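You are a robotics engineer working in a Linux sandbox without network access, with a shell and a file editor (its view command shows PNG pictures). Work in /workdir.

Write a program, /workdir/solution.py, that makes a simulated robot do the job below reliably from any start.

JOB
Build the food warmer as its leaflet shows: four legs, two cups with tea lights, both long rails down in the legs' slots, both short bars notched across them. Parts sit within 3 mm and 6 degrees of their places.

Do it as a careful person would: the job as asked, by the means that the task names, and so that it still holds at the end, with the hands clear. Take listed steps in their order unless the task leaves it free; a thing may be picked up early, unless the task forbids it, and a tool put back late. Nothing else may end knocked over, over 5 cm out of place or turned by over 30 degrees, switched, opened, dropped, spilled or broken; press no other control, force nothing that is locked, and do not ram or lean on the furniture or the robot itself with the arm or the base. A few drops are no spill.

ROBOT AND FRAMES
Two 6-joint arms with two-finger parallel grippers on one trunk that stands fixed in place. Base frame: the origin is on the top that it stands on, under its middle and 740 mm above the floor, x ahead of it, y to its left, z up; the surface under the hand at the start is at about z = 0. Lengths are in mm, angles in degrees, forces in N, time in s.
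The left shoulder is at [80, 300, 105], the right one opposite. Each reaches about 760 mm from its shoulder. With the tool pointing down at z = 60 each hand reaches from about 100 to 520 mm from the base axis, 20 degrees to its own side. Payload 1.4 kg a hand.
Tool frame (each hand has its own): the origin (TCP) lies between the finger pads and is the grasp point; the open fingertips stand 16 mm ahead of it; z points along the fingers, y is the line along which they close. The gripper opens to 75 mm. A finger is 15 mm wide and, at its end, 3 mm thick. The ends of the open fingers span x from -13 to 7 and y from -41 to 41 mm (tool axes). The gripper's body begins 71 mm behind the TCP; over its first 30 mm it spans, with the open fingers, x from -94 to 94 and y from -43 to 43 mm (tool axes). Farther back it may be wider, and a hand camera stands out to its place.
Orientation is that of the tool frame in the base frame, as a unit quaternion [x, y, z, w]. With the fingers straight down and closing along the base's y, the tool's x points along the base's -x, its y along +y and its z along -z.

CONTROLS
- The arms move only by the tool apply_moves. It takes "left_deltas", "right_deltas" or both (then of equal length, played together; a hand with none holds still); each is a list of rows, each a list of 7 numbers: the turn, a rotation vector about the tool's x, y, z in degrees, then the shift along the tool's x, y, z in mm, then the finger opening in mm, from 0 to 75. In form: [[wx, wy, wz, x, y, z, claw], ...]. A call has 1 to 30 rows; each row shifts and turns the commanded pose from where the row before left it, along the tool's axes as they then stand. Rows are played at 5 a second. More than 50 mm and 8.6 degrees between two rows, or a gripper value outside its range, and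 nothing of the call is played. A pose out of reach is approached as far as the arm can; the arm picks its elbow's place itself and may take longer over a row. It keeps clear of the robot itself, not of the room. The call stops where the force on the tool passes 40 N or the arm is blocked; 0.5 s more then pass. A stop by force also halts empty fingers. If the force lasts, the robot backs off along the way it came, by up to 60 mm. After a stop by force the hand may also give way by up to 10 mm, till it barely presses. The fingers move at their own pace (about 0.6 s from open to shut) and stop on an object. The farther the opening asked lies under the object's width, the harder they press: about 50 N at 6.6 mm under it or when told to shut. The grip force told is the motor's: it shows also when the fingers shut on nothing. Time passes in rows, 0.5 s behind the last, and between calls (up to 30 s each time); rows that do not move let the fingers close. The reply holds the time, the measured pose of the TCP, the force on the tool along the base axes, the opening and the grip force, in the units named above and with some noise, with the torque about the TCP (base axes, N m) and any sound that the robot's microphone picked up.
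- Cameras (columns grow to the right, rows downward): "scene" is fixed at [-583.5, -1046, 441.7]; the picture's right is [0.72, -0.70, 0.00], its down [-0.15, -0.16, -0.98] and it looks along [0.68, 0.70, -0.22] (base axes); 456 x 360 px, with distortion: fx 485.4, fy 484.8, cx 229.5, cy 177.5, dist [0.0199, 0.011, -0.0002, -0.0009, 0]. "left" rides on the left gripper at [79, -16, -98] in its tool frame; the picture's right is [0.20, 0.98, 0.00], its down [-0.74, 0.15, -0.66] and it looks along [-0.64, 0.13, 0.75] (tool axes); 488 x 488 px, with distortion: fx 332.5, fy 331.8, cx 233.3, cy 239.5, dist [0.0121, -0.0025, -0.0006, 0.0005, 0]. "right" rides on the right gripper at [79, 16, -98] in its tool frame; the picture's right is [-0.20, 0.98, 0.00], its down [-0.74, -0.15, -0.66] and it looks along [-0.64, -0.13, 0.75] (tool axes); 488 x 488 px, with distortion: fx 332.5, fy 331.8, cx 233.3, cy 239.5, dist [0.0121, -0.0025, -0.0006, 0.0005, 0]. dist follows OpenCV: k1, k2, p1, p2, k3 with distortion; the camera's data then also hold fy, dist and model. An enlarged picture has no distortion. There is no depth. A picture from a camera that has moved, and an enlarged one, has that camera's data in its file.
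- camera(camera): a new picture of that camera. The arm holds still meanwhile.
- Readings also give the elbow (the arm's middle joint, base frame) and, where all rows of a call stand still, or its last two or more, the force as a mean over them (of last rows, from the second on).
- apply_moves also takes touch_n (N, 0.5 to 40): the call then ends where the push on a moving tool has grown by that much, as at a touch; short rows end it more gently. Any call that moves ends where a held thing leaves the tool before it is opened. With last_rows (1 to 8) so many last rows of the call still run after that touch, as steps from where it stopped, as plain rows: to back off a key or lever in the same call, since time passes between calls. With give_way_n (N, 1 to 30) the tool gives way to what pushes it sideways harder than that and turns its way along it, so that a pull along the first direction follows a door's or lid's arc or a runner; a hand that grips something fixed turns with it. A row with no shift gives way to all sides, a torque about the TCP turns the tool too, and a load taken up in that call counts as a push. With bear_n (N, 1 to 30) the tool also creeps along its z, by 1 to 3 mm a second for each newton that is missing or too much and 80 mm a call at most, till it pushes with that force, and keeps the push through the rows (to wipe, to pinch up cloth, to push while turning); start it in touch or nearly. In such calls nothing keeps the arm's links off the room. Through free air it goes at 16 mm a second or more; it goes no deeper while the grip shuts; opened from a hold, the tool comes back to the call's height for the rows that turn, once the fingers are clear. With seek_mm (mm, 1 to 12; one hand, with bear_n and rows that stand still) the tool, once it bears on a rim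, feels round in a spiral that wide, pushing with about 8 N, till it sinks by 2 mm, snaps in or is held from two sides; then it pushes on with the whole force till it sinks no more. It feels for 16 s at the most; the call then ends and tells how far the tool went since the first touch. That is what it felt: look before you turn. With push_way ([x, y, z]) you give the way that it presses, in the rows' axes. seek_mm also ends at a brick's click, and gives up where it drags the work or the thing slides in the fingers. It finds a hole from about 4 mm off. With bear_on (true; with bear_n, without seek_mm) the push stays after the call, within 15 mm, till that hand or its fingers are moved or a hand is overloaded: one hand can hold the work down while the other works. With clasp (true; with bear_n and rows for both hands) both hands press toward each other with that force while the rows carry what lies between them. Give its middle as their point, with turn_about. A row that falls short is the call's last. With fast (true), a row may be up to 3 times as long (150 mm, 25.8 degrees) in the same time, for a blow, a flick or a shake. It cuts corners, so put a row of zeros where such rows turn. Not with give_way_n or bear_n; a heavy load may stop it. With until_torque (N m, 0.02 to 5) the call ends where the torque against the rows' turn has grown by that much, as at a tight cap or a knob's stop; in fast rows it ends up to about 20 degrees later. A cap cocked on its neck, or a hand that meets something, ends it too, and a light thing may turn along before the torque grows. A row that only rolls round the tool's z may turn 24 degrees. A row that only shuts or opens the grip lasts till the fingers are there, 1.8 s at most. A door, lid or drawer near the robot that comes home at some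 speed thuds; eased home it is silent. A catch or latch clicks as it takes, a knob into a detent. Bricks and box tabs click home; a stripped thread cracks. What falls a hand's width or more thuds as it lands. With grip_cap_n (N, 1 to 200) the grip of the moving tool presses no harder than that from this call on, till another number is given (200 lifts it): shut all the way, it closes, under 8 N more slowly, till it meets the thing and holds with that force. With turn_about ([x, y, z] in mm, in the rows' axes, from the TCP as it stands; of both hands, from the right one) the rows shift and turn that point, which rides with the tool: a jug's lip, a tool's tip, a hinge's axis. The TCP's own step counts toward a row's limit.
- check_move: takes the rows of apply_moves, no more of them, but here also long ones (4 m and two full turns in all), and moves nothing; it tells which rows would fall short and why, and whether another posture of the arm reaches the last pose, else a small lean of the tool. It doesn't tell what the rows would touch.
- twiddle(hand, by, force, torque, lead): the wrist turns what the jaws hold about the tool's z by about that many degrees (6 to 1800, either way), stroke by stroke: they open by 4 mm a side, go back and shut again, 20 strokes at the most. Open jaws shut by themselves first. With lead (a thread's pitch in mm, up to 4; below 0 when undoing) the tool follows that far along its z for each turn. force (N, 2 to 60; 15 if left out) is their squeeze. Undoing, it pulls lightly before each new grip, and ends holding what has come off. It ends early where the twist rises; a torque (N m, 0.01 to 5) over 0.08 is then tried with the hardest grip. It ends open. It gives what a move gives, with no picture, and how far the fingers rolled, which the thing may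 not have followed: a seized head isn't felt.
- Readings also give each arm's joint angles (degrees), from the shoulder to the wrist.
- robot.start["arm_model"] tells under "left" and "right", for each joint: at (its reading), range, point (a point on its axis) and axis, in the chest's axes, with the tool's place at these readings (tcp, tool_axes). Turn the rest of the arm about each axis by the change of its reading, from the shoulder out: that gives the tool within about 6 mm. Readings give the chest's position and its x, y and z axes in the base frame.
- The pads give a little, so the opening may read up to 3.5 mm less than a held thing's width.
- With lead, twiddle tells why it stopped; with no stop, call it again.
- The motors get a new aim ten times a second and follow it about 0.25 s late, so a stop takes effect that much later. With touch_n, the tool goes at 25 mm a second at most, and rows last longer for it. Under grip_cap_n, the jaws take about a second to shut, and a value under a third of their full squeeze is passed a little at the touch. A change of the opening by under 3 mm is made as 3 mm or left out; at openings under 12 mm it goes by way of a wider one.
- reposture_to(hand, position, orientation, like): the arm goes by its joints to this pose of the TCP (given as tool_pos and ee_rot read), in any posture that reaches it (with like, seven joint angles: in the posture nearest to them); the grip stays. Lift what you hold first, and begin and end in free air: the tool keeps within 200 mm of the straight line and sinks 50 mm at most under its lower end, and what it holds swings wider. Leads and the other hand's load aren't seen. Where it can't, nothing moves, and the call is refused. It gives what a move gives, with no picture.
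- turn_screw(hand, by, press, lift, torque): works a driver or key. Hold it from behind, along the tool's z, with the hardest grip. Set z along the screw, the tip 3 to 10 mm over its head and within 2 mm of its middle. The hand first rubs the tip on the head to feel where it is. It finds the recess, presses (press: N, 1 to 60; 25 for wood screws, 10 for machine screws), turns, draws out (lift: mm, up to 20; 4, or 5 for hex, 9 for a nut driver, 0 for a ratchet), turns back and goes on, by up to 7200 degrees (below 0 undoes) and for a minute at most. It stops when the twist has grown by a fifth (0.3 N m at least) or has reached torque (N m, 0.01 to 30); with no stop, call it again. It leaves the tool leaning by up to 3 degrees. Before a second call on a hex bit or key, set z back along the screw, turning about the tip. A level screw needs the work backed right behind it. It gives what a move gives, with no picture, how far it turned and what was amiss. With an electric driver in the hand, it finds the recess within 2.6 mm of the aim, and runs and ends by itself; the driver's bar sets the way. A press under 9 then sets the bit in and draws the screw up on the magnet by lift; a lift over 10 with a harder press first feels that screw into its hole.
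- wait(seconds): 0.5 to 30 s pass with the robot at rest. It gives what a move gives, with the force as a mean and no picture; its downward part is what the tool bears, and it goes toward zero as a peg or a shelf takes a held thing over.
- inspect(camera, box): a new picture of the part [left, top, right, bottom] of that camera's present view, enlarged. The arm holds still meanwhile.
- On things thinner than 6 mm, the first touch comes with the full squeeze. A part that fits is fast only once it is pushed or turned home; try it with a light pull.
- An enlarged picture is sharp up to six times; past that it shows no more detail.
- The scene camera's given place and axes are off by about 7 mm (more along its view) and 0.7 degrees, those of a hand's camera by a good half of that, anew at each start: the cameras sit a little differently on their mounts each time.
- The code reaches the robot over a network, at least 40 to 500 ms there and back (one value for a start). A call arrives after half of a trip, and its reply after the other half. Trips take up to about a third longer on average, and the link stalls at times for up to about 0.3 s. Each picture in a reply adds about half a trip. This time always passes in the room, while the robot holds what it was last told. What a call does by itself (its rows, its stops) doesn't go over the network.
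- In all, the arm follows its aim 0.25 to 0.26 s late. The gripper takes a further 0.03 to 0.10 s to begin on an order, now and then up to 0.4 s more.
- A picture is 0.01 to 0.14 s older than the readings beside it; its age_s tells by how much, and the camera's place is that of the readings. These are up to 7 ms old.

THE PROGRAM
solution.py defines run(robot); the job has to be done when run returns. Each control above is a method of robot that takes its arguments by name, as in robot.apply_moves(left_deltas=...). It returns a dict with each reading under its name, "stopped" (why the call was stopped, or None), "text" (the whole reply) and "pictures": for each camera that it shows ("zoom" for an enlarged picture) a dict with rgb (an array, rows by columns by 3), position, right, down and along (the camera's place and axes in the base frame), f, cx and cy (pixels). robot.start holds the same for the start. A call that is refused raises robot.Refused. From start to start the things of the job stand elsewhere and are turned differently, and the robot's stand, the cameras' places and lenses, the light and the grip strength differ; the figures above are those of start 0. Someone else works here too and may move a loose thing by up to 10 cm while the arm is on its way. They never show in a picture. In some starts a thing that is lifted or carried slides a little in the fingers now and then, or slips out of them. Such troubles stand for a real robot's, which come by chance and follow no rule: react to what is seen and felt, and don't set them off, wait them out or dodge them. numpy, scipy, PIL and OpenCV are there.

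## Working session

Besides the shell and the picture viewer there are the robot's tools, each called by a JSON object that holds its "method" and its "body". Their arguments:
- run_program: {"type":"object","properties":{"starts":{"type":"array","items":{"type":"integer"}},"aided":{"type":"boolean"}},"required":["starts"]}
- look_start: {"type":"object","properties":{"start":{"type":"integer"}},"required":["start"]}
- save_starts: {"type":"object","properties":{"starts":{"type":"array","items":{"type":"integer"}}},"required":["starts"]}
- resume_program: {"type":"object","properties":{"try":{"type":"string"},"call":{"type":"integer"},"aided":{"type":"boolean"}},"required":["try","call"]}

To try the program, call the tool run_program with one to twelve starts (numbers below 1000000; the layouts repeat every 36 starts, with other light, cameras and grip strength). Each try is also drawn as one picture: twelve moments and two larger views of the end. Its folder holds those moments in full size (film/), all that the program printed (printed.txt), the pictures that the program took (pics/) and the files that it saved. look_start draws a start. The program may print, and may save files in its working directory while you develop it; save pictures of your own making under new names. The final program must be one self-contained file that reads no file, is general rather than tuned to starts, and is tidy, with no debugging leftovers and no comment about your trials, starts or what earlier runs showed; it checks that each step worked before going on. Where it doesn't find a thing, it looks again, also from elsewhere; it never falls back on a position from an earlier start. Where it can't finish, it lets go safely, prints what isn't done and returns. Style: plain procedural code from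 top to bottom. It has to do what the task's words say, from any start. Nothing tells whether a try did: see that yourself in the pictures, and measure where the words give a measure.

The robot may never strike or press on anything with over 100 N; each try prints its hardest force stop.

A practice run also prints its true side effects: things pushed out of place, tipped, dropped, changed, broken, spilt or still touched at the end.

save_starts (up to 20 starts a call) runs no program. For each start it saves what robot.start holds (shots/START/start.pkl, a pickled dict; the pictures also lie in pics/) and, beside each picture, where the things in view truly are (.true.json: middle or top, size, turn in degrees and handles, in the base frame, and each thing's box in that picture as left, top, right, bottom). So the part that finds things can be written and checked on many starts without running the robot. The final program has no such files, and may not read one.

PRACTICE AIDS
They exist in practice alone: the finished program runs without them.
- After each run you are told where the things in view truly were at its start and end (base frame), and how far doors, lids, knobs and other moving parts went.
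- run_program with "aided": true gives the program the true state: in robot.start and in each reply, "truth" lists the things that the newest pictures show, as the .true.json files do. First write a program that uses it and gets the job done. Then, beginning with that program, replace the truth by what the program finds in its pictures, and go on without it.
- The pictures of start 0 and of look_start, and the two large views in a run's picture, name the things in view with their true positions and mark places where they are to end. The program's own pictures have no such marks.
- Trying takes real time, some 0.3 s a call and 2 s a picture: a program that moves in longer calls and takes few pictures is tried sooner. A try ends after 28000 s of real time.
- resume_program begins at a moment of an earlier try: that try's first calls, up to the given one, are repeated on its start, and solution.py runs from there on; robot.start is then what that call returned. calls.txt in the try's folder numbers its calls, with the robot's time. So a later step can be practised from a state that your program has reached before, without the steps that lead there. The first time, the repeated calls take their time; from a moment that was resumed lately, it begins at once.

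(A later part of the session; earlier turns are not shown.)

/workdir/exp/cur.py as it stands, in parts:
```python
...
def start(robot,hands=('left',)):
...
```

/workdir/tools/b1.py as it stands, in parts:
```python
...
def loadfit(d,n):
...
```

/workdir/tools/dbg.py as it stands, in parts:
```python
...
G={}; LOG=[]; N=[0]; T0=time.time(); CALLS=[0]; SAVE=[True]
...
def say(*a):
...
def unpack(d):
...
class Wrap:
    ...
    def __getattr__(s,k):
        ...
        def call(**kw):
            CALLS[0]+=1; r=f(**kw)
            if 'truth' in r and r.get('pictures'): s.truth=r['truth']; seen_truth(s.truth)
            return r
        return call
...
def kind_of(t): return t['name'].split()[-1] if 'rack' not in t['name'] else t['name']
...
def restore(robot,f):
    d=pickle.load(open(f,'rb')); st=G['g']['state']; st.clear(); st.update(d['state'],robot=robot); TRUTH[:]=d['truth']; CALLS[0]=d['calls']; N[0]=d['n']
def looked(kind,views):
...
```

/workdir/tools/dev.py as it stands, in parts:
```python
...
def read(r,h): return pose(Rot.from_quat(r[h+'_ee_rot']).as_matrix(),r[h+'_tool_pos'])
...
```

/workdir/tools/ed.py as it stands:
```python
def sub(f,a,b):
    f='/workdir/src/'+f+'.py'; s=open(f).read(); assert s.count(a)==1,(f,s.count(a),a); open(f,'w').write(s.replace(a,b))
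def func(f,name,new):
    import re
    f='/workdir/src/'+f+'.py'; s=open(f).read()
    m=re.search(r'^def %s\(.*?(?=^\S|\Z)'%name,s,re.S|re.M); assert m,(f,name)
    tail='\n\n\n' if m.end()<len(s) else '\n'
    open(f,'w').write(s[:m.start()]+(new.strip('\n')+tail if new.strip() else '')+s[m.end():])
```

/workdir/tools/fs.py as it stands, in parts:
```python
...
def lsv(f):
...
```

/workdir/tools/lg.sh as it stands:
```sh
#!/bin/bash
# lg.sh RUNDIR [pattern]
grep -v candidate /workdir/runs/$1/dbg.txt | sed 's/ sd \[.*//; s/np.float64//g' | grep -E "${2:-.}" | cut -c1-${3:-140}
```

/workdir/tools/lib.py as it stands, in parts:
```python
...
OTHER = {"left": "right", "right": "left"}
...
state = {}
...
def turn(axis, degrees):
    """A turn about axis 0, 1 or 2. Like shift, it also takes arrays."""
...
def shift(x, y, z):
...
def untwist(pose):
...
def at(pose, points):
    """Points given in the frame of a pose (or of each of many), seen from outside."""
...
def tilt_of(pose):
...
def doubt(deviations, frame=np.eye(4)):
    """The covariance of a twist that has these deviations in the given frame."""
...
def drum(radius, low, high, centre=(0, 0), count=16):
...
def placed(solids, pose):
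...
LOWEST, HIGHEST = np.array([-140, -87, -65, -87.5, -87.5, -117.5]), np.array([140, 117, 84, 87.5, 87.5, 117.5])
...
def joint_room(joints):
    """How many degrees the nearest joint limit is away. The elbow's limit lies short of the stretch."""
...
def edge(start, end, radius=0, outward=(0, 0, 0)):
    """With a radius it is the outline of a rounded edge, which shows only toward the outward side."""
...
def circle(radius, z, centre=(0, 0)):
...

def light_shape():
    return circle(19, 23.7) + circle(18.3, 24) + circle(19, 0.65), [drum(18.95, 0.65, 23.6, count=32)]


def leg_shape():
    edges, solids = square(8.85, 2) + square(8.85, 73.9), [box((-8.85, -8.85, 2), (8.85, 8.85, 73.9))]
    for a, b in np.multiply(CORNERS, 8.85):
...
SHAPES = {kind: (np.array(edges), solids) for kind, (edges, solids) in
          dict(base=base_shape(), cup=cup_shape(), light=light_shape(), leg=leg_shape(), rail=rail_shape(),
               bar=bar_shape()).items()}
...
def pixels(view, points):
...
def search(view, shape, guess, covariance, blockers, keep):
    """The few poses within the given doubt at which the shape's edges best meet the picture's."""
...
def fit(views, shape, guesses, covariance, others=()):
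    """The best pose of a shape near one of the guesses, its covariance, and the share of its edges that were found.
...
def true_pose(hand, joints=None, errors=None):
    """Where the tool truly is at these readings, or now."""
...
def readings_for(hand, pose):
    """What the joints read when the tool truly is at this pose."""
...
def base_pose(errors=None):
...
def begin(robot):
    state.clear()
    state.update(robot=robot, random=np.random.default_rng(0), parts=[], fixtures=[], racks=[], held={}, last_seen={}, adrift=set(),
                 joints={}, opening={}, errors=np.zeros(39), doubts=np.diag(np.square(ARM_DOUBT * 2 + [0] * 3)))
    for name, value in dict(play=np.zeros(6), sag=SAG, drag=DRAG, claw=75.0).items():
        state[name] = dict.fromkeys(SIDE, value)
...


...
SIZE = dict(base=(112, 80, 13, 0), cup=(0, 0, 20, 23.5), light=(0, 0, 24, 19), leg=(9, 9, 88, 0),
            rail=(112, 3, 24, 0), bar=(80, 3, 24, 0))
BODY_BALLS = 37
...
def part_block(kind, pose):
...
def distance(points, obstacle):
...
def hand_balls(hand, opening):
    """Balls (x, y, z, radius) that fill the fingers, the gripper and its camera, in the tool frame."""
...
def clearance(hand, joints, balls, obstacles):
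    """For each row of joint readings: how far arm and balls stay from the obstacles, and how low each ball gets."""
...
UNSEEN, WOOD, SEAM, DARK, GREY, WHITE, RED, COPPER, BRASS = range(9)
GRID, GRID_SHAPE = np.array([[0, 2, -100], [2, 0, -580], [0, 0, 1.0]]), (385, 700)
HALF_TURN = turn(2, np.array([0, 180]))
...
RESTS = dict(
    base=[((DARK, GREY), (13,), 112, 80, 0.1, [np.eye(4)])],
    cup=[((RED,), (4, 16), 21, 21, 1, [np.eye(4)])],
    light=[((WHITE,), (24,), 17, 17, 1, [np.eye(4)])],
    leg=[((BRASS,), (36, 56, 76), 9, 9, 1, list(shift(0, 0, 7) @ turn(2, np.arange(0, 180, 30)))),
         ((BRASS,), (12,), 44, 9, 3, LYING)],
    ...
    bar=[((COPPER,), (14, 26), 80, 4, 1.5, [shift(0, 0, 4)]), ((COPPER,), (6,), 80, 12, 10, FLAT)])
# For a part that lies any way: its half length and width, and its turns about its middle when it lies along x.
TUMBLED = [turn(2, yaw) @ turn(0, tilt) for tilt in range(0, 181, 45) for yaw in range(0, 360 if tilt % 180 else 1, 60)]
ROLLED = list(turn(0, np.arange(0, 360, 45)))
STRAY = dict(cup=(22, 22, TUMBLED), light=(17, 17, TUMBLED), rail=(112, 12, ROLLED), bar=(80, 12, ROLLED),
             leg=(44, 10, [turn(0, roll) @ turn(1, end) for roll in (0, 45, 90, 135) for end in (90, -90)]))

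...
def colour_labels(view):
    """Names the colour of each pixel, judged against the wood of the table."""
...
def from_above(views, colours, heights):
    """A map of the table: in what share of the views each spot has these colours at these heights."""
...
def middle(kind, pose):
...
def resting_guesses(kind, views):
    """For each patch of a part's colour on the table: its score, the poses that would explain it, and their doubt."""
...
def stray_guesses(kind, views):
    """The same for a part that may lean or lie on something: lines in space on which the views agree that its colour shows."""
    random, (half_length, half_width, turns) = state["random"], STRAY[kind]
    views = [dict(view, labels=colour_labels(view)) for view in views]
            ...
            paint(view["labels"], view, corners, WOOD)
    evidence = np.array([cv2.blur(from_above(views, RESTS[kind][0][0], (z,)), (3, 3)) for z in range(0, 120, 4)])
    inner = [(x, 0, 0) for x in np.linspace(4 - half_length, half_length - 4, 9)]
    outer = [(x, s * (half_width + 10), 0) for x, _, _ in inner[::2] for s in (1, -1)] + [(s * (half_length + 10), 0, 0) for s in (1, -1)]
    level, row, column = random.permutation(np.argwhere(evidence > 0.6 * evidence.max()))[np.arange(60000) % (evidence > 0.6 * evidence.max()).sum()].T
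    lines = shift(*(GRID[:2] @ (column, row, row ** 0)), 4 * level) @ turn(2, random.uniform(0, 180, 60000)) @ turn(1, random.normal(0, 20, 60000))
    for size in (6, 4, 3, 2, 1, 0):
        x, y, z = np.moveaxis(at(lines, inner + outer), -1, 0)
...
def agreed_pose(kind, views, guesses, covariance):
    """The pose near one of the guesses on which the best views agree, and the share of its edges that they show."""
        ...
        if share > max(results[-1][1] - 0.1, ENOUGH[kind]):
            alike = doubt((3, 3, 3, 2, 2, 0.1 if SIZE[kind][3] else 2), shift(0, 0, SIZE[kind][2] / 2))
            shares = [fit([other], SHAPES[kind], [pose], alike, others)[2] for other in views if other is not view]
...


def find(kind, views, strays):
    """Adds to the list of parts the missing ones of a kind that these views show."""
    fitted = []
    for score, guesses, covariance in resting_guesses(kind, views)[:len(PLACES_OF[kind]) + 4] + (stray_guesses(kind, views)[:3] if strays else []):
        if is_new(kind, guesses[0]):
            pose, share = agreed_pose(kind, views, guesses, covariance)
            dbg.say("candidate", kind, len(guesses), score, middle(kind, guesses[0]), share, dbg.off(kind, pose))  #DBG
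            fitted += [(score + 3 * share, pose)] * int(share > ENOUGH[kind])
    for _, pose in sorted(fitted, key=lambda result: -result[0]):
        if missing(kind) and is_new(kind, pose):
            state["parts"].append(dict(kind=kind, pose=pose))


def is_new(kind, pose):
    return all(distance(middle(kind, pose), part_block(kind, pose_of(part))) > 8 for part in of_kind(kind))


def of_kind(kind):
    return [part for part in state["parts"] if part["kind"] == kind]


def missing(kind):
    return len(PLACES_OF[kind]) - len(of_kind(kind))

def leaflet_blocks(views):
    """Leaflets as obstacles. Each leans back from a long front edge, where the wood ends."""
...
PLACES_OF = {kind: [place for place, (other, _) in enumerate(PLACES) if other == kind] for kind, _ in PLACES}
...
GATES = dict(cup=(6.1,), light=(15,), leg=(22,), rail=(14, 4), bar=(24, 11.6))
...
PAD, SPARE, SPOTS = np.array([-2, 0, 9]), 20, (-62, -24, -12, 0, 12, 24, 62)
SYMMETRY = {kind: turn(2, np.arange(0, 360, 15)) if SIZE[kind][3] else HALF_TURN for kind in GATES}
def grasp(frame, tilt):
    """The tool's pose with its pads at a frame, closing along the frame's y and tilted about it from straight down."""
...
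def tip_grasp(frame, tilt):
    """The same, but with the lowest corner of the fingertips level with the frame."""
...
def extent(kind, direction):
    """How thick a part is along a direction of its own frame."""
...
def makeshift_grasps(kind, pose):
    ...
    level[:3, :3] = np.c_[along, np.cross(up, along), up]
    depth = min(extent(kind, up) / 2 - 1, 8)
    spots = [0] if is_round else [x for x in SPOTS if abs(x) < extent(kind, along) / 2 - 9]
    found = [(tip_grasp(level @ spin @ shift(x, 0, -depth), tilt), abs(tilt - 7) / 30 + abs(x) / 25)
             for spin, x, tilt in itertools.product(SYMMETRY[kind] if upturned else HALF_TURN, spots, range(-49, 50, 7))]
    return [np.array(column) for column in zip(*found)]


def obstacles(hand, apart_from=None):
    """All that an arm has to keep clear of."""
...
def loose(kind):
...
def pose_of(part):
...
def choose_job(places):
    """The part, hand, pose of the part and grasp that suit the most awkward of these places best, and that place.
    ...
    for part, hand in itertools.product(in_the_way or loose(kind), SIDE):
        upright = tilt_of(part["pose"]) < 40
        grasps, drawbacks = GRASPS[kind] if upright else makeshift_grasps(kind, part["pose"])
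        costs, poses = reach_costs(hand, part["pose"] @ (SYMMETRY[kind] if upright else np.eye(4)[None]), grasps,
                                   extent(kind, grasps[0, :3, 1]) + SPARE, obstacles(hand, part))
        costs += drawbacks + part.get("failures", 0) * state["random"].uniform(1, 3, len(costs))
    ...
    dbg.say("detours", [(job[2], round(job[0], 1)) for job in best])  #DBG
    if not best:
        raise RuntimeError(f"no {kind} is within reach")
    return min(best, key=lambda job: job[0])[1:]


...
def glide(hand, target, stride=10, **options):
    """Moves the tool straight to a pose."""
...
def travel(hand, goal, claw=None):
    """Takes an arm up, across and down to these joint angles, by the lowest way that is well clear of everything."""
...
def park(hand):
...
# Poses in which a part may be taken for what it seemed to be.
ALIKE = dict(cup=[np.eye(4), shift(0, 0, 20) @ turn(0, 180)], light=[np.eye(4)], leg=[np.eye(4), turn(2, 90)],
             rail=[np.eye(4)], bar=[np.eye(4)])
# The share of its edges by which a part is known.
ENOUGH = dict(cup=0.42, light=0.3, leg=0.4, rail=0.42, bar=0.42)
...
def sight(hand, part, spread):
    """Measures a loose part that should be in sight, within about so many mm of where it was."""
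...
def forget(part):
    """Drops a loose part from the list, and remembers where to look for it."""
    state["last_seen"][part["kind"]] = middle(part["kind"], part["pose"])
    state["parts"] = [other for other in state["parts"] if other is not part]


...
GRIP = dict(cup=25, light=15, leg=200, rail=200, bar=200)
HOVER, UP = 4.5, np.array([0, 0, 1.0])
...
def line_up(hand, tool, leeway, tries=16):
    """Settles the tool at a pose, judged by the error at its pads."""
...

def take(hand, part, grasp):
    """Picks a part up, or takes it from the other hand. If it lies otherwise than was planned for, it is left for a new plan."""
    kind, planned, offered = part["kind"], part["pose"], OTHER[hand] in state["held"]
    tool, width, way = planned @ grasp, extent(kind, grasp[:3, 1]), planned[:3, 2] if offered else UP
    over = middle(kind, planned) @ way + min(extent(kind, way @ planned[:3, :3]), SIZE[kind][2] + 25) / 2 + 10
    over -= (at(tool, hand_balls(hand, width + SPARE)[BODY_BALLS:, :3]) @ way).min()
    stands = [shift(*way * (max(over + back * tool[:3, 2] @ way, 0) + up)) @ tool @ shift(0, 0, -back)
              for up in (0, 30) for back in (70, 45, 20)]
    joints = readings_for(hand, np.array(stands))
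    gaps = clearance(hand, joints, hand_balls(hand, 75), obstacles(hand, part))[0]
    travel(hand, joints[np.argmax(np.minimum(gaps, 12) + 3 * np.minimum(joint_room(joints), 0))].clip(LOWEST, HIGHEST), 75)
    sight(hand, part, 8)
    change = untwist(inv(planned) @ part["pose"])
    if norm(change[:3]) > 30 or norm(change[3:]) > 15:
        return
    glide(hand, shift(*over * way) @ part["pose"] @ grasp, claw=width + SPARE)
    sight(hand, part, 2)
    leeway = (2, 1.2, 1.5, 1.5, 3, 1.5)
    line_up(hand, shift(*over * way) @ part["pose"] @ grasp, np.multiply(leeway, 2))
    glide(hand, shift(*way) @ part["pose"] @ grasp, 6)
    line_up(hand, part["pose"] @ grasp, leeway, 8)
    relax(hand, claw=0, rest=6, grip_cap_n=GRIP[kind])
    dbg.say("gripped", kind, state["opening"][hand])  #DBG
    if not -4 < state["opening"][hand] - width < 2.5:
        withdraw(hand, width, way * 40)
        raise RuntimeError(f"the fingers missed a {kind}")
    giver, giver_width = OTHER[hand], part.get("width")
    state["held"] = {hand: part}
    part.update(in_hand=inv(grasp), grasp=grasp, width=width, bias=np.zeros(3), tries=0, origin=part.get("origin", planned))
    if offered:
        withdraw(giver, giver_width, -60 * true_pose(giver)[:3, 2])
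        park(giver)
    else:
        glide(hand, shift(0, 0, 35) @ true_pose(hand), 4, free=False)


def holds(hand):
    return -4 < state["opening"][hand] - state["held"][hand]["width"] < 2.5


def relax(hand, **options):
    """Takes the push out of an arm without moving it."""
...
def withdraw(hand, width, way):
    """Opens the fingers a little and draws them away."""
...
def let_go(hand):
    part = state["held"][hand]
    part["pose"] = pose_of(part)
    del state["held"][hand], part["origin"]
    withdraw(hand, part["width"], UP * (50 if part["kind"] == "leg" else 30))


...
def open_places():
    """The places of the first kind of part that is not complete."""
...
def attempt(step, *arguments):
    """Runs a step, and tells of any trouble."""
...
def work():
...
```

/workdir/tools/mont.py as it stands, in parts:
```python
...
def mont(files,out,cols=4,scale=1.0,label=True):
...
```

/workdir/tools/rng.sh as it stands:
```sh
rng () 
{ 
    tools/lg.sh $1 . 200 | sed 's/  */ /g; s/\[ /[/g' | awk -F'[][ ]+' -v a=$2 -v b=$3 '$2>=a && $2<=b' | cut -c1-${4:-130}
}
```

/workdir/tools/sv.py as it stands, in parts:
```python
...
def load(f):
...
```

```bash
cd /workdir && cat > /tmp/f.py <<'E'
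import sys; sys.path.insert(0,'/workdir/tools')
from fs import *
ims=[]
for r in ('019_start4','019_start26'):
    d,V=lsv(f'runs/{r}/surveyed.pkl')
    print(r,base_pose()[:2,3],[(t['name'],t['centre'],t['size'],t['yaw']) for t in d['truth'] if dbg.kind_of(t) in('leaflet','base')],[inv(b[0])[:3,3] for b in leaflet_blocks(V)],len(V))
    acc=np.zeros(GRID_SHAPE+(3,)); n=np.zeros(GRID_SHAPE)
    for view in V:
        lens = np.array([[view["focal"], 0, view["centre"][0]], [0, view["focal"], view["centre"][1]], [0, 0, 1]])
        H = lens @ (inv(view["pose"]))[:3, [0, 1, 3]] @ GRID
        ok=cv2.warpPerspective(view.get('labels',colour_labels(view)),H,GRID_SHAPE[::-1],flags=cv2.WARP_INVERSE_MAP)>0
        acc+=cv2.warpPerspective(view['rgb'],H,GRID_SHAPE[::-1],flags=cv2.WARP_INVERSE_MAP)*ok[...,None]; n+=ok
    ims.append((acc/(n[...,None]+1e-3))[::-1,::-1,::-1].astype(np.uint8))
mont(ims,'pics/m.png',2)
E
python /tmp/f.py
```

```text
019_start4 [263.88 320.44] [('stuffer base', [362.0, -520.0, 37.0], [216.0, 132.0, 74.0], -90.0), ('cast iron warmer base', [250.0, 327.0, 18.0], [224.0, 160.0, 35.0], -85.0)] [] 22
019_start26 [519.35 118.15] [('warmer leaflet', [583.0, -215.0, 133.0], [420.0, 193.0, 265.0], -90.0), ('cast iron warmer base', [519.0, 130.0, 18.0], [224.0, 160.0, 35.0], 9.0)] [array([ 580.74, -232.08,  129.42])] 22
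```

View /workdir/pics/m.png

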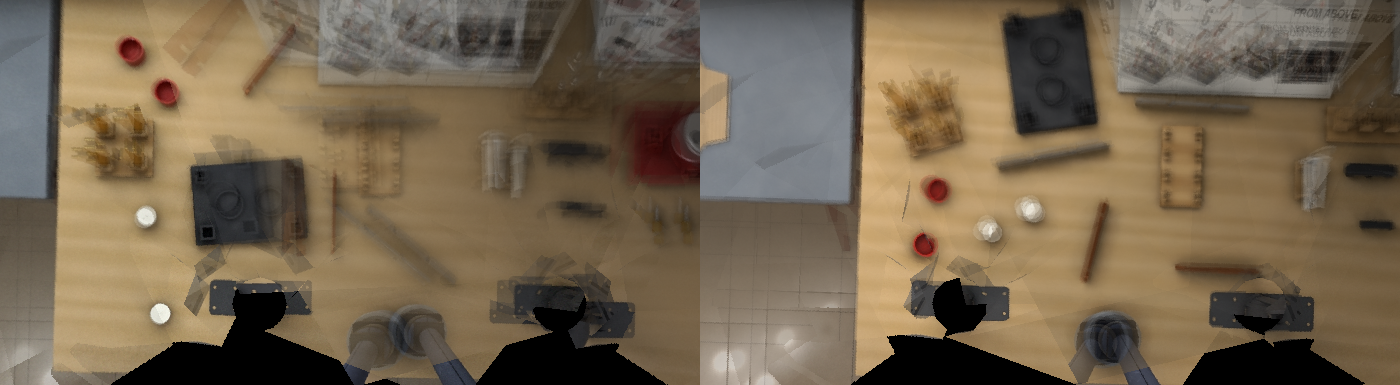

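```bash
cd /workdir && tools/lg.sh 019_start4 "warmer|fingers|travel|errors" 150 | head -40; ls runs/004_start4 runs/016_start4; python tools/pl.py 4
```

```text
[ 52   62s] fit 1 fingers share 0.83 off [ 3.46 -2.12  5.13  0.36  0.17  0.21]
[ 52   63s] fit 2 fingers share 0.75 off [-3.8  -1.01  4.42  0.04  0.02 -0.01]
[ 52   65s] fit 3 warmer share 0.75 off [-14.49 -10.65  -9.75  -4.25  -0.92   7.29]
[ 52   69s] fit 4 warmer share 0.68 off [11.3   4.91  1.95 -0.92 -1.27 -0.25]
[ 52   69s] fit 5 warmer share 0.75 off [-0.94 -0.15  0.31 -0.42  0.02  0.07]
[ 52   69s] fit 6 warmer share 0.71 off [ 2.46  0.78  0.91 -0.06 -0.01 -0.02]
[ 52   70s] fit 7 warmer share 0.81 off [-1.29  3.92  0.24  0.17  0.25 -0.12]
[ 52   70s] fit 8 warmer share 0.22 off [12.78  5.86  8.71  2.61 -0.12  0.22]
[ 52   71s] fit 9 warmer share 0.27 off [  0.59  -7.68 -20.35  -2.25  -0.93  -0.61]
[ 52   82s] errors [-1.56 -1.03 -0.96  0.03  0.05 -0.   -0.93 -0.25 -0.3  -3.19 -1.76  1.5  -0.02 -0.    0.12  0.03  0.05  0.03] [-0. -0. -0. -0. -0. 
[ 52   82s] travel left gap 3.98 0 1 0 [ 16.32 -14.46  21.39  74.94  -0.61   9.56]
[158  168s] travel left gap 4.53 0 1 0 [  60.  -36.    8.   81.  -24. -108.]
[160  172s] travel right gap 5.12 0 1 0 [ 70.3   45.64 -36.22  22.83  20.42 -12.41]
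runs/004_start4:
calls.txt
film
film.png
pics
printed.txt
solution.py

runs/016_start4:
film
film.png
log.pkl
pics
printed.txt
solution.py
4 far373 vp[0, 6] cuL4 cuL5 liL5 liL6 leL2 leL2 leL2 leL2 raR7 raL5 baL2 baL4 1s
```

```bash
cd /workdir && python - <<'E'
import glob,sys,cv2,pickle
sys.path.insert(0,'tools'); from lib import *; from mont import mont
ims=[]
for r in ('022_start0','022_start3','022_start7','022_start10'):
    F=sorted(glob.glob(f'runs/{r}/fits/*_1_light.jpg'))
    for f in (F[0],F[len(F)//4],F[-1]):
        d=pickle.load(open(f[:-12]+'.pkl','rb')); v=dbg.unpack(d['views'][1]); P=d['res'][0]
        im=v['rgb'][:,:,::-1].copy(); c=pixels(v,at(P,[(0,0,24),(0,0,30),(19,0,24),(0,19,24)])); h=int(max(norm(c[2]-c[0]),norm(c[3]-c[0]))*1.3)
        for u in c[:2]: cv2.circle(im,tuple(u.astype(int)),2,(0,255,0),-1)
        ims.append(cv2.resize(cv2.getRectSubPix(im,(2*h,2*h),tuple(c[0])),(240,240)))
mont(ims,'pics/m.png',6)
E
```

```text
(no output)
```

View /workdir/pics/m.png

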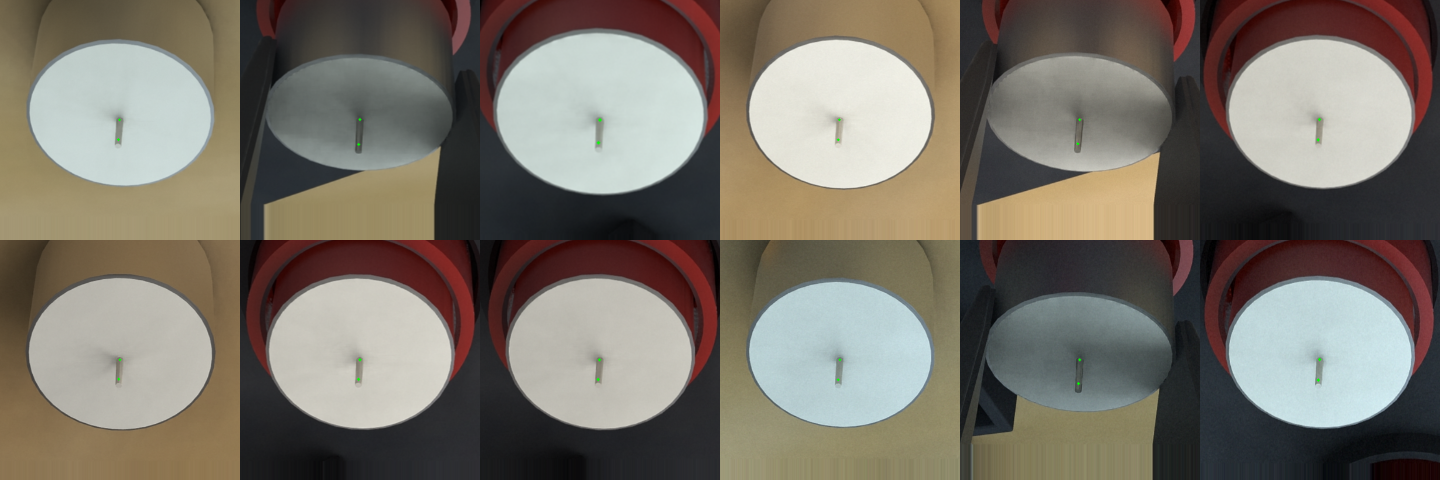

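```bash
cd /workdir && cat > /tmp/e.py <<'E'
import sys; sys.path.insert(0,'/workdir/tools')
from ed import *
func('b_models','light_shape','''
def light_shape():
    """The wick counts several times over, since it alone tells which way up the light is."""
    wick = edge((0, 0, 25), (0, 0, 30), 0.72) + edge((0, 0, 30), (0, 0, 25), 0.72)
    return circle(19, 23.7) + circle(18.3, 24) + circle(19, 0.65) + 4 * wick, [drum(18.95, 0.65, 23.6, count=32)]
''')
sub('i_look','''ALIKE = dict(cup=[np.eye(4), shift(0, 0, 20) @ turn(0, 180)], light=[np.eye(4)], leg=[np.eye(4), turn(2, 90)],
             rail=[np.eye(4)], bar=[np.eye(4)])''','''ALIKE = {kind: [np.eye(4), shift(0, 0, SIZE[kind][2]) @ turn(0, 180)] for kind in GATES}
ALIKE["leg"] += [pose @ turn(2, 90) for pose in ALIKE["leg"]]''')
sub('f_find','''STRAY = dict(cup=(22, 22, TUMBLED), light=(17, 17, TUMBLED), rail=(112, 12, ROLLED), bar=(80, 12, ROLLED),
             leg=(44, 10, [turn(0, roll) @ turn(1, end) for roll in (0, 45, 90, 135) for end in (90, -90)]))''',
'''STRAY = dict(cup=((RED,), 20, 20, TUMBLED), light=((GREY, WHITE), 16, 16, TUMBLED),
             leg=((BRASS,), 44, 10, [roll @ turn(1, end) for roll in ROLLED[:4] for end in (90, -90)]),
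             rail=((GREY, WHITE), 112, 12, ROLLED), bar=((COPPER,), 80, 12, ROLLED))''')
sub('f_find',"# For a part that lies any way: its half length","# For a part that lies any way: its colours, its half length")
sub('f_find','''random, (half_length, half_width, turns) =''','''random, (colours, half_length, half_width, turns) =''')
sub('f_find',"from_above(views, RESTS[kind][0][0], (z,))","from_above(views, colours, (z,))")
sub('f_find','''    level, row, column = random.permutation(np.argwhere(evidence > 0.6 * evidence.max()))[np.arange(60000) % (evidence > 0.6 * evidence.max()).sum()].T
    lines = shift(*(GRID[:2] @ (column, row, row ** 0)), 4 * level) @ turn(2, random.uniform(0, 180, 60000)) @ turn(1, random.normal(0, 20, 60000))
''','''    level, row, column = random.choice(np.argwhere(evidence >= min(0.55, evidence.max())), 80000).T
    lines = shift(GRID[0, 2] + 2 * row, GRID[1, 2] + 2 * column, 4 * level) @ turn(2, random.uniform(0, 180, len(row)))
    lines = lines @ turn(1, random.normal(0, 20, len(row)))
''')
sub('f_find','''doubt((3, 3, 3, 2, 2, 0.1 if SIZE[kind][3] else 2), shift(0, 0, SIZE[kind][2] / 2))''','''doubt((6, 6, 3, 1.5, 1.5, 1.5), inv(pose) @ shift(*middle(kind, pose)))''')
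func('f_find','find','''
def find(kind, views, strays):
    """Adds to the list of parts the missing ones of a kind that these views show."""
    candidates, fitted = resting_guesses(kind, views)[:len(PLACES_OF[kind]) + 4], []
    for score, guesses, covariance in candidates + (stray_guesses(kind, views)[:4] if strays else []):
        if is_new(kind, guesses[0]):
            pose, share = agreed_pose(kind, views, guesses, covariance)
            share -= 0.06 * sum(other == kind and norm(spot - middle(kind, pose)) < 30 for other, spot in state["given_up"])
            dbg.say("candidate", kind, len(guesses), score, middle(kind, guesses[0]), share, dbg.off(kind, pose))  #DBG
            if share > ENOUGH[kind] and lowest(kind, pose) > -15:
                fitted.append((score + 4 * share, pose))
    for _, pose in sorted(fitted, key=lambda result: -result[0]):
        if missing(kind) and is_new(kind, pose):
            state["parts"].append(dict(kind=kind, pose=pose))
''')
func('f_find','is_new','''
def is_new(kind, pose):
    """Whether a part at this pose would be another thing than those that are known."""
    known = [part_block(kind, pose_of(part)) for part in of_kind(kind)] + state["fixtures"]
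    return all(distance(middle(kind, pose), other) > 8 for other in known)


def lowest(kind, pose):
    return min(corners[:, 2].min() for corners, _ in placed(SHAPES[kind][1], pose))
''')
sub('d_arm',"held={}, last_seen={}, adrift=set(),\n                 joints","held={}, last_seen={},\n                 given_up=[], adrift=set(), joints")
sub('i_look','''    state["last_seen"][part["kind"]] = middle(part["kind"], part["pose"])
''','''    state["last_seen"][part["kind"]] = middle(part["kind"], part["pose"])
    state["given_up"].append((part["kind"], middle(part["kind"], part["pose"])))
''')
sub('g_plan','''    depth = min(extent(kind, up) / 2 - 1, 8)
''','''    depth = min(extent(kind, up) / 2, 8)
''')
sub('g_plan','''    found = [(tip_grasp(level @ spin @ shift(x, 0, -depth), tilt), abs(tilt - 7) / 30 + abs(x) / 25)
             for spin, x, tilt in itertools.product(SYMMETRY[kind] if upturned else HALF_TURN, spots, range(-49, 50, 7))]
    return [np.array(column) for column in zip(*found)]
''','''    found = [(tip_grasp(level @ spin @ shift(x, 0, -share * depth), tilt), abs(tilt - 7) / 30 + abs(x) / 25 + 4 * (1 - share))
             for spin, x, share, tilt in itertools.product(SYMMETRY[kind] if upturned else HALF_TURN, spots, (1, 0.3), range(-49, 50, 7))]
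    return [np.array(column) for column in zip(*found)]


def rested(kind, pose):
    """A measured pose with two likely errors taken out: a small roll about the part's length, and a part sunk into the table."""
    if not SIZE[kind][3] and 40 < tilt_of(pose) < 140:
        axis, centre = 2 if kind == "leg" else 0, shift(0, 0, SIZE[kind][2] / 2)
        roll = (np.degrees(np.arctan2(pose[2, (axis + 2) % 3], pose[2, (axis + 1) % 3])) + 45) % 90 - 45
        pose = pose @ centre @ turn(axis, roll * (abs(roll) < 10)) @ inv(centre)
    return shift(0, 0, max(-lowest(kind, pose), 0)) @ pose


def spare_for(pose):
    """How much wider than a part the fingers open. One that lies may have little room around it, and cannot topple."""
    return SPARE if tilt_of(pose) < 40 else 12
''')
sub('g_plan','''        upright = tilt_of(part["pose"]) < 40
''','''        part["pose"] = rested(kind, part["pose"])
        upright = tilt_of(part["pose"]) < 40
''')
sub('g_plan','''extent(kind, grasps[0, :3, 1]) + SPARE, obstacles(hand, part))''','''extent(kind, grasps[0, :3, 1]) + spare_for(part["pose"]), obstacles(hand, part))''')
sub('g_plan','''    if not best:
        raise RuntimeError(f"no {kind} is within reach")''','''    if not best:
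        for part in loose(kind):
            forget(part)
        raise RuntimeError(f"no {kind} is within reach")''')
func('j_work','take','''
def take(hand, part, grasp):
    """Picks a part up, or takes it from the other hand. If it lies otherwise than was planned for, it is left for a new plan."""
    kind, planned, giver, offered = part["kind"], part["pose"], OTHER[hand], OTHER[hand] in state["held"]
    tool, width, way = planned @ grasp, extent(kind, grasp[:3, 1]), planned[:3, 2] if offered else UP
    opening = width + (SPARE if offered else spare_for(planned))
    over = middle(kind, planned) @ way + min(extent(kind, way @ planned[:3, :3]), SIZE[kind][2] + 25) / 2 + 10
    over -= (at(tool, hand_balls(hand, opening)[BODY_BALLS:, :3]) @ way).min()
    stands = [shift(*way * (max(over + back * tool[:3, 2] @ way, 0) + up)) @ tool @ shift(0, 0, -back)
              for up in (0, 30) for back in (70, 45, 20)]
    joints = readings_for(hand, np.array(stands))
    gaps = clearance(hand, joints, hand_balls(hand, 75), obstacles(hand, part))[0]
    travel(hand, joints[np.argmax(np.minimum(gaps, 12) + 3 * np.minimum(joint_room(joints), 0))].clip(LOWEST, HIGHEST), 75)
    sight(hand, part, 8)
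    change = untwist(inv(planned) @ part["pose"])
    if norm(change[:3]) > 30 or norm(change[3:]) > 15:
        return
    glide(hand, shift(*over * way) @ part["pose"] @ grasp, claw=opening)
    sight(hand, part, 2)
    if norm(untwist(inv(planned) @ part["pose"])[3:]) > 25:
        return
    tool, leeway = part["pose"] @ grasp, (2, 1.2, 1.5, 1.5, 3, 1.5)
    line_up(hand, shift(*over * way) @ tool, np.multiply(leeway, 2))
    glide(hand, shift(*way) @ tool, 6)
    line_up(hand, tool, leeway, 8)
    if norm(at(true_pose(hand), PAD) - at(tool, PAD)) > 5:
        glide(hand, shift(*way * 40) @ true_pose(hand), 6, free=False)
        raise RuntimeError(f"something is in the way to a {kind}")
    relax(hand, claw=0, rest=6, grip_cap_n=GRIP[kind])
    dbg.say("gripped", kind, state["opening"][hand])  #DBG
    if not -4 < state["opening"][hand] - width < 2.5:
        withdraw(hand, max(width, state["opening"][hand]), way * 40)
        raise RuntimeError(f"the fingers missed a {kind}")
    if offered:
        withdraw(giver, part["width"], -60 * true_pose(giver)[:3, 2])
    state["held"] = {hand: part}
    part.update(in_hand=inv(grasp), grasp=grasp, width=width, bias=np.zeros(3), tries=0, origin=part.get("origin", planned))
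    if offered:
        park(giver)
    else:
        glide(hand, shift(0, 0, 35) @ true_pose(hand), 4, free=False)
''')
E
python /tmp/e.py; python tools/build.py; cat > /tmp/f.py <<'E'
import sys; sys.path.insert(0,'/workdir/tools')
from b1 import *
for d in ('022_start0','022_start10'):
    for l in open(f'runs/{d}/dbg.txt'):
        m=re.search(r'fit (\d+) light share (\S+)',l)
        if m and int(l[1:4])>100:
            f=loadfit(d,int(m[1]))
            if len(f['V'])<2: continue
            P,_,sh=fit(f['V'],SHAPES['light'],[f['guess']],f['cov'],f['others'])
            Q,_,sq=fit(f['V'],SHAPES['light'],P@np.array(ALIKE['light']),doubt((1.5,1.5,2,1.5,1.5,.1)),f['others'])
            _,_,s2=fit(f['V'],SHAPES['light'],[P@ALIKE['light'][1]],doubt((1.5,1.5,2,1.5,1.5,.1)),f['others'])
            print(d,m[1],m[2],'%.2f'%sh,untwist(inv(f['res'][0])@P),'%.0f flipped %.2f'%(tilt_of(Q),s2))
E
python /tmp/f.py
```

```text
022_start0 147 0.83 0.84 [-0.    0.    0.    0.01  0.   -0.  ] 0 flipped 0.79
022_start0 149 0.76 0.78 [ 0.  0. -0. -0.  0. -0.] 0 flipped 0.78
022_start0 150 0.75 0.77 [ 0.  0. -0. -0. -0.  0.] 0 flipped 0.77
022_start0 152 0.74 0.76 [ 0.  0. -0.  0.  0.  0.] 0 flipped 0.78
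022_start0 154 0.72 0.74 [-0.01 -0.    0.01  0.    0.01 -0.  ] 0 flipped 0.87
022_start0 157 0.80 0.80 [ 0.01  0.01 -0.01  0.01 -0.   -0.  ] 0 flipped 0.74
022_start0 158 0.79 0.80 [-0.    0.   -0.    0.01  0.01 -0.  ] 0 flipped 0.74
022_start0 160 0.84 0.84 [ 0.  0. -0.  0.  0.  0.] 0 flipped 0.79
022_start0 162 0.79 0.79 [ 0.  0. -0.  0. -0.  0.] 0 flipped 0.74
022_start0 163 0.75 0.75 [ 0. -0. -0. -0.  0.  0.] 0 flipped 0.76
022_start0 165 0.75 0.75 [ 0.   -0.   -0.    0.01 -0.   -0.01] 1 flipped 0.80
022_start0 167 0.75 0.75 [ 0.    0.   -0.    0.01  0.    0.  ] 1 flipped 0.80
022_start0 169 0.73 0.72 [-0.01 -0.01  0.01  0.    0.01  0.  ] 0 flipped 0.87
022_start0 174 0.75 0.75 [ 0.01  0.01 -0.01  0.02  0.   -0.  ] 0 flipped 0.72
022_start0 175 0.76 0.75 [-0.   -0.   -0.    0.    0.02 -0.  ] 0 flipped 0.72
022_start10 143 0.86 0.85 [ 0.    0.   -0.    0.02  0.   -0.  ] 0 flipped 0.80
022_start10 145 0.85 0.86 [ 0. -0. -0.  0.  0.  0.] 0 flipped 0.79
022_start10 146 0.80 0.82 [ 0.    0.   -0.    0.01  0.   -0.  ] 1 flipped 0.79
022_start10 148 0.78 0.79 [ 0.   -0.   -0.   -0.    0.   -0.01] 1 flipped 0.84
022_start10 150 0.74 0.77 [ 0.01 -0.   -0.01  0.   -0.   -0.  ] 0 flipped 0.88
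022_start10 153 0.81 0.82 [ 0.01  0.   -0.01  0.02 -0.01 -0.  ] 0 flipped 0.71
022_start10 154 0.82 0.82 [ 0.    0.   -0.    0.02  0.    0.  ] 0 flipped 0.72
022_start10 156 0.86 0.86 [ 0.  0. -0.  0.  0.  0.] 0 flipped 0.81
022_start10 158 0.84 0.85 [-0.  0.  0.  0.  0.  0.] 0 flipped 0.81
022_start10 159 0.79 0.81 [-0.    0.    0.    0.01  0.   -0.01] 1 flipped 0.80
022_start10 161 0.77 0.79 [ 0.   -0.   -0.   -0.   -0.   -0.02] 1 flipped 0.83
022_start10 163 0.73 0.76 [-0. -0.  0.  0.  0.  0.] 0 flipped 0.88
022_start10 167 0.81 0.81 [-0.    0.   -0.    0.02 -0.   -0.  ] 0 flipped 0.71
022_start10 168 0.81 0.81 [ 0.    0.01 -0.    0.03  0.    0.  ] 0 flipped 0.72
```

```bash
cd /workdir && cat > /tmp/e.py <<'E'
import sys; sys.path.insert(0,'/workdir/tools')
from ed import *
sub('j_work','''    if offered:
        withdraw(giver, part["width"], -60 * true_pose(giver)[:3, 2])
    state["held"] = {hand: part}
    part.update(in_hand=inv(grasp), grasp=grasp, width=width, bias=np.zeros(3), tries=0, origin=part.get("origin", planned))
    if offered:
        park(giver)
    else:
        glide''','''    state["held"] = {hand: part}
    part.update(in_hand=inv(grasp), grasp=grasp, width=width, bias=np.zeros(3), tries=0)
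    if not offered:
        part["origin"] = part["pose"]
        glide''')
sub('j_work','''    kind, planned, giver, offered = part["kind"], part["pose"], OTHER[hand], OTHER[hand] in state["held"]''','''    kind, planned, offered = part["kind"], part["pose"], OTHER[hand] in state["held"]''')
sub('j_work','''    part["pose"] = pose_of(part)
    take(taker, part, grasp)
''','''    part["pose"], width = pose_of(part), part["width"]
    attempt(take, taker, part, grasp)
    empty = giver if taker in state["held"] else taker
    if empty == giver:
        withdraw(giver, width, -60 * true_pose(giver)[:3, 2])
    else:
        glide(taker, true_pose(taker) @ shift(0, 0, -50), 6, free=False)
    park(empty)
''')
sub('j_work','''    del state["held"][hand], part["origin"]
    withdraw''','''    del state["held"][hand]
    withdraw''')
sub('j_work','''    del state["held"][hand], part["origin"]
    park''','''    del state["held"][hand]
    park''')
s=open('/workdir/tools/dbg.py').read()
s=s.replace('''st.update(d['state'],robot=robot);''','''st.update(d['state'],robot=robot); st.setdefault('given_up',[]);''')
s=s.replace('''            CALLS[0]+=1; r=f(**kw)
''','''            CALLS[0]+=1
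            r=forced(f,kw) if k=='apply_moves' and HAZARD[0] else f(**kw)
''')
s+='''
HAZARD=[0]; RNG=[None]; DROPS=[0]
def forced(f,kw):
    """practice only: lets a held part go in the middle of a move"""
    st=G['g']['state']
    if RNG[0] is None: RNG[0]=np.random.default_rng(int(abs(st['given_mount']['left'][0,3]+st['errors'][36])*1e4)+CALLS[0])
    for hand,part in st['held'].items():
        rows=kw.get(hand+'_deltas')
        if rows and rows[0][6]==0 and part.get('dropped',0)<1 and DROPS[0]<HAZARD[1]:
            for i,row in enumerate(rows):
                if RNG[0].random()<HAZARD[0]*(0.001+0.0004*np.linalg.norm(row[3:6])):
                    rows=[list(x) for x in rows[:i+2]]; w=min(part['width']+10,75)
                    for x in rows[i:]: x[6]=w
                    rows=(rows+[[0]*6+[w]]+[[0]*7]*4)[-30:] if len(rows)<=25 else None
                    if rows is None: break
                    r=dict(f(**{hand+'_deltas':rows})); r['stopped']='FORCED the held thing left the tool'; DROPS[0]+=1
                    say('DROP',part['kind'],hand,G['g']['pose_of'](part)[:3,3],r[hand+'_tool_pos'])
                    return r
    return f(**kw)
'''
open('/workdir/tools/dbg.py','w').write(s)
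E
python /tmp/e.py; cat > exp/res.py <<'E'


def run(robot):
    import os
    dbg.restore(robot, os.environ.get("CK") or open("/workdir/exp/ck.txt").read().strip())
    work()
E
echo /workdir/runs/022_start6/ck/0460.pkl > exp/ck.txt; python tools/build.py exp/res.py
cat > /tmp/f.py <<'E'
import sys; sys.path.insert(0,'/workdir/tools')
from sv import *
QUIET[0]=False
for f in ('runs/022_start6/ck/0460.pkl','runs/022_start14/ck/0508.pkl'):
    dbg.restore(None,f); t=time.time(); j=choose_job(open_places()); print(j[1],j[2][:3],untwist(j[3]),time.time()-t)
E
python /tmp/f.py
```

```text
jobs rail []
detours [('right', np.float64(12.3)), ('right', np.float64(12.0)), ('right', np.float64(13.2)), ('right', np.float64(12.5)), ('right', np.float64(14.6)), ('right', np.float64(12.2)), ('right', np.float64(12.5)), ('right', np.float64(12.2)), ('right', np.float64(12.9)), ('right', np.float64(15.6)), ('right', np.float64(12.7)), ('right', np.float64(9.9))]
right [[   0.21    0.      0.98  439.81]
 [   0.98    0.01   -0.21 -235.58]
 [  -0.01    1.      0.      4.12]] [ -27.08   13.73   12.     -7.56  123.66 -123.66] 3.3350839614868164
jobs rail []
detours [('right', np.float64(14.6)), ('right', np.float64(17.4)), ('right', np.float64(18.2)), ('right', np.float64(17.6)), ('right', np.float64(16.5)), ('right', np.float64(20.1)), ('right', np.float64(22.8)), ('right', np.float64(24.2)), ('right', np.float64(23.6)), ('right', np.float64(38.9))]
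right [[   0.25    0.35    0.9   431.68]
 [   0.97   -0.1    -0.23 -248.64]
 [   0.01    0.93   -0.37   12.3 ]] [-25.36  16.6   12.    88.9   16.48  16.48] 2.6466944217681885
```

```bash
cd /workdir && cat > exp/res.py <<'E'


def run(robot):
    import glob, os
    best = []
    for f in glob.glob("/workdir/runs/*/ck/*.pkl"):
        n = int(os.path.basename(f)[:4]); d = os.path.dirname(os.path.dirname(f))
        if os.path.exists(d + "/calls.txt"):
            t = [float(l.split()[1]) for l in open(d + "/calls.txt") if l.split()[0] == str(n)]
            if t: best.append((round(abs(t[0] - robot.start["time"]), 1), -os.path.getmtime(f), f))
    print(min(best))
    dbg.restore(robot, min(best)[2])
    work()
E
python tools/build.py exp/res.py
```

```text
(no output)
```

{"method": "resume_program", "body": {"try": "022_start6", "call": 460, "aided": true}}

```text
start 6: the program ran to its end; ended at 1834 s after 386 calls; force stops 0; side effects: none; picture: runs/023_start6/film.png
truly, at the start (base frame, mm): cast iron warmer base middle [334.0, 37.0, 18.0], turned -89.0 degrees; slotted brass leg middle [355.0, 289.0, 52.0], turned -62.0 degrees; slotted brass leg middle [413.0, 319.0, 52.0], turned 28.0 degrees; slotted brass leg middle [386.0, 232.0, 52.0], turned 28.0 degrees; slotted brass leg middle [442.0, 263.0, 52.0], turned -62.0 degrees; long steel rail middle [382.0, -205.0, 20.0], turned -103.0 degrees; short copper bar middle [304.0, -187.0, 20.0], turned -103.0 degrees; red candle cup middle [193.0, 316.0, 10.0], turned -114.0 degrees; tea light middle [200.0, -12.0, 12.0], turned 153.0 degrees; long steel rail middle [452.0, -230.0, 3.0], turned 79.0 degrees; short copper bar middle [185.0, -161.0, 12.0], turned 96.0 degrees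; tea light middle [524.0, 92.0, 12.0], turned -172.0 degrees; leg rack middle [399.0, 276.0, 14.0], turned -62.0 degrees; bar rack middle [362.0, -200.0, 9.0], turned -103.0 degrees; warmer leaflet middle [584.0, -315.0, 133.0], turned -90.0 degrees; white nozzle middle [311.0, -486.0, 28.0], turned -90.0 degrees
truly, at the end (base frame, mm): cast iron warmer base middle [334.0, 37.0, 18.0], turned -89.0 degrees; slotted brass leg middle [277.0, 126.0, 57.0], turned -90.0 degrees; slotted brass leg middle [392.0, -52.0, 57.0], turned -89.0 degrees; slotted brass leg middle [389.0, 128.0, 57.0], turned -89.0 degrees; long steel rail middle [390.0, 39.0, 94.0], turned -90.0 degrees; short copper bar middle [301.0, -186.0, 20.0], turned -103.0 degrees; red candle cup middle [334.0, 78.0, 23.0], turned 156.0 degrees; tea light middle [333.0, 78.0, 30.0], turned 168.0 degrees; long steel rail middle [241.0, 44.0, 3.0], turned 91.0 degrees; short copper bar middle [185.0, -161.0, 12.0], turned 96.0 degrees; white nozzle middle [311.0, -486.0, 28.0], turned -90.0 degrees; square post middle [435.0, -545.0, 104.0], turned -90.0 degrees; nozzle cradle middle [321.0, -485.0, 14.0], turned -90.0 degrees; round plunger rod middle [435.0, -595.0, 72.0], turned -90.0 degrees; nozzle clip middle [237.0, -620.0, 14.0], turned -90.0 degrees; plunger handle middle [342.0, -605.0, 16.0], turned -90.0 degrees
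(0.0, -1798244523.0828311, '/workdir/runs/022_start6/ck/0460.pkl')
a rail does not sit in its place
no rail is within reach
no rail is within reach
a rail is no longer where it was
no rail is within reach
no rail is within reach
no rail is within reach
a rail is no longer where it was
a rail is no longer where it was
a rail is no longer where it was
no rail is within reach
a rail is no longer where it was
something is in the way to a rail
no rail is within reach
no rail is within reach
a rail is no longer where it was
no rail is within reach
a rail is no longer where it was
a rail is no longer where it was
Not in place: rail, bar, bar
```

```bash
cd /workdir; source tools/rng.sh; rng 023_start6 460 600 170 | grep -v "settle\| fit " | head -70
```

```text
[460 545s] CK 460 placed 9 held []
[460 545s] jobs rail []
[460 548s] detours [('right', (12.3)), ('right', (12.0)), ('right', (13.2)), ('right', (12.5)), ('right', (14.6)), ('right', (12.2)), ('right', (12.5)), ('right', (12.2))
[460 548s] travel right gap 30 0 1 4 [7.87 26.91 -11.07 71.59 7.34 -67.93]
[464 556s] sight 0.78 rail(451,-239) e[-1. -9. -0.] y-1 t89
[467 560s] sight 0.62 rail(451,-237) e[-1. -7. -2.] y-1 t87
[478 572s] gripped rail 23.40
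[479 575s] CK 479 placed 9 held [('right', 'rail')]
[479 575s] travel right gap 30 7 1 0 [67.29 -32.57 44.64 19.45 -0.11 -78.09]
[483 586s] SLID rail 0.60 [1.71 0.11 0.38 -0.17 -1.18 -0.25]
[483 586s] travel left gap 30 0 1 0 [-32.45 -26.96 15.31 65.32 -29.87 -25.1 ]
[486 596s] sight 0.72 rail(215,-8) e[7. -10. -5.] y-0 t39
[489 601s] sight 0.64 rail(216,-7) e[8. -9. -4.] y-1 t39
[494 609s] gripped rail 5.40
[497 614s] travel right gap 30 3 1 0 [-60. -36. 8. 81. 24. 108.]
[501 623s] CK 501 placed 9 held [('left', 'rail')]
[501 623s] travel left gap 30 0 1 0 [-37.27 -3.62 11.19 61.04 -26.71 45.17]
[504 630s] SLID rail 0.72 [4.95 0.01 -5.99 -0.5 0.08 0.39]
[509 642s] BLOCKED left
[511 645s] hover [3.74 13.25 -2.02 0.2 -0.2 -1.69]
[515 654s] BLOCKED left
[517 656s] hover [3.59 13.25 -1.94 0.19 -0.28 -1.66]
[521 665s] BLOCKED left
[523 668s] hover [3.82 13.31 -1.56 0.18 -0.76 -1.34]
[527 675s] BLOCKED left
[529 678s] hover [3.84 13.7 -1.52 0.18 -0.77 -1.12]
[530 681s] stroke [6.03 10.41 5.79 1.6 -1.66 -0.47]
[531 683s] down 0 [5.02 14.18 -8.6 3.52 -1.76 -0.4 ]
[533 686s] PASSED rail 14 height -5.91 [6.43 12.43 -8.88 3.19 -1.89 0.32]
[539 697s] CHECK rail 0.29 [0.56 0.46 -0.07 1.02 0.02 -0.04] free 0.33 [-0.32 0.07 14.95 10.68 2.78 2.89]
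[539 697s] travel left gap 30 3 1 4 [-56.18 -30.51 43.19 41.57 22.7 -103.81]
[544 707s] CHECK rail 0.25 [0.47 1.15 0.13 1.13 0.01 0. ] free 0.31 [0.68 -0.52 14.92 5.6 1.07 1.38]
[544 707s] TROUBLE a rail does not sit in its place
[544 707s] CK 544 placed 9 held []
[544 707s] travel left gap 30 0 1 0 [-24.81 -0.77 10.18 74.89 -21.99 -92.61]
[546 710s] travel left gap 30 0 1 0 [-63.38 -15.97 18.45 71.12 12.93 104.12]
[549 714s] travel left gap 30 0 1 0 [-44.12 7.53 -5.59 81.98 -5.86 2.57]
[551 718s] travel left gap 30 0 1 0 [-69.22 -2.13 4.1 80.7 17.74 51.19]
[553 740s] PARTS cup(339,-8) e[5. -5. 0.] y0 t0 cup(339,73) e[5. -5. 0.] y0 t0 light(338,73) e[5. -5. 0.] y0 t0 light(338,-8) e[4. -5. 0.] y0 t0 leg(395,122) e[6. -6. 0.]
[553 740s] jobs rail []
[553 740s] detours []
[553 740s] TROUBLE no rail is within reach
[553 740s] CK 553 placed 9 held []
[553 740s] travel left gap 30 0 1 0 [-31.85 -10.99 17.47 74.46 -17.02 -108.68]
[555 751s] travel left gap 30 0 1 0 [-50.78 -11.06 14.65 75.7 -4.09 109.51]
[558 756s] travel left gap 30 0 1 0 [-65.78 -2.66 3.98 81.61 10.26 6.9 ]
[560 759s] travel left gap 30 0 1 0 [-41.38 1.52 2.79 80.66 -9.55 -46.3 ]
[562 774s] PARTS cup(339,-8) e[5. -5. 0.] y0 t0 cup(339,73) e[5. -5. 0.] y0 t0 light(338,73) e[5. -5. 0.] y0 t0 light(338,-8) e[4. -5. 0.] y0 t0 leg(395,122) e[6. -6. 0.]
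[562 774s] jobs rail []
[562 774s] detours []
[562 774s] TROUBLE no rail is within reach
[562 774s] CK 562 placed 9 held []
[562 774s] travel left gap 30 0 1 0 [-68.88 -10.64 16.29 75.6 12.74 111.05]
[564 782s] travel left gap 30 0 1 0 [-36.77 -14.25 18.83 72.95 -12.38 -102.06]
[567 786s] travel left gap 30 0 1 0 [-41.02 -4.12 6.92 79.24 -11.89 11.36]
[569 789s] travel left gap 30 0 1 0 [5.03 -25.83 35.2 80.21 -43.94 -65.85]
[571 811s] PARTS cup(339,-8) e[5. -5. 0.] y0 t0 cup(339,73) e[5. -5. 0.] y0 t0 light(338,73) e[5. -5. 0.] y0 t0 light(338,-8) e[4. -5. 0.] y0 t0 leg(395,122) e[6. -6. 0.]
[571 811s] jobs rail [('left', 9, (3.7))]
[571 811s] travel left gap 30 0 1 2 [91.59 -31.33 35.15 86.35 -6.71 -20.5 ]
[575 825s] sight 0.10 rail(95,393) e[-146. 349. 72.] y11 t36
[575 825s] TROUBLE a rail is no longer where it was
[575 825s] CK 575 placed 9 held []
[575 827s] PARTS cup(339,-8) e[5. -5. 0.] y0 t0 cup(339,73) e[5. -5. 0.] y0 t0 light(338,73) e[5. -5. 0.] y0 t0 light(338,-8) e[4. -5. 0.] y0 t0 leg(395,122) e[6. -6. 0.]
[575 827s] travel left gap 30 0 1 0 [60. -36. 8. 81. -24. -108.]
[600 876s] PARTS cup(339,-8) e[5. -5. 0.] y0 t0 cup(339,73) e[5. -5. 0.] y0 t0 light(338,73) e[5. -5. 0.] y0 t0 light(338,-8) e[4. -5. 0.] y0 t0 leg(395,122) e[6. -6. 0.]
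[600 876s] jobs rail []
[600 876s] detours []
[600 876s] TROUBLE no rail is within reach
[600 876s] CK 600 placed 9 held []
[600 876s] travel left gap 30 0 1 0 [-47.81 -8.29 13.17 75.23 -2.04 -107.86]
```

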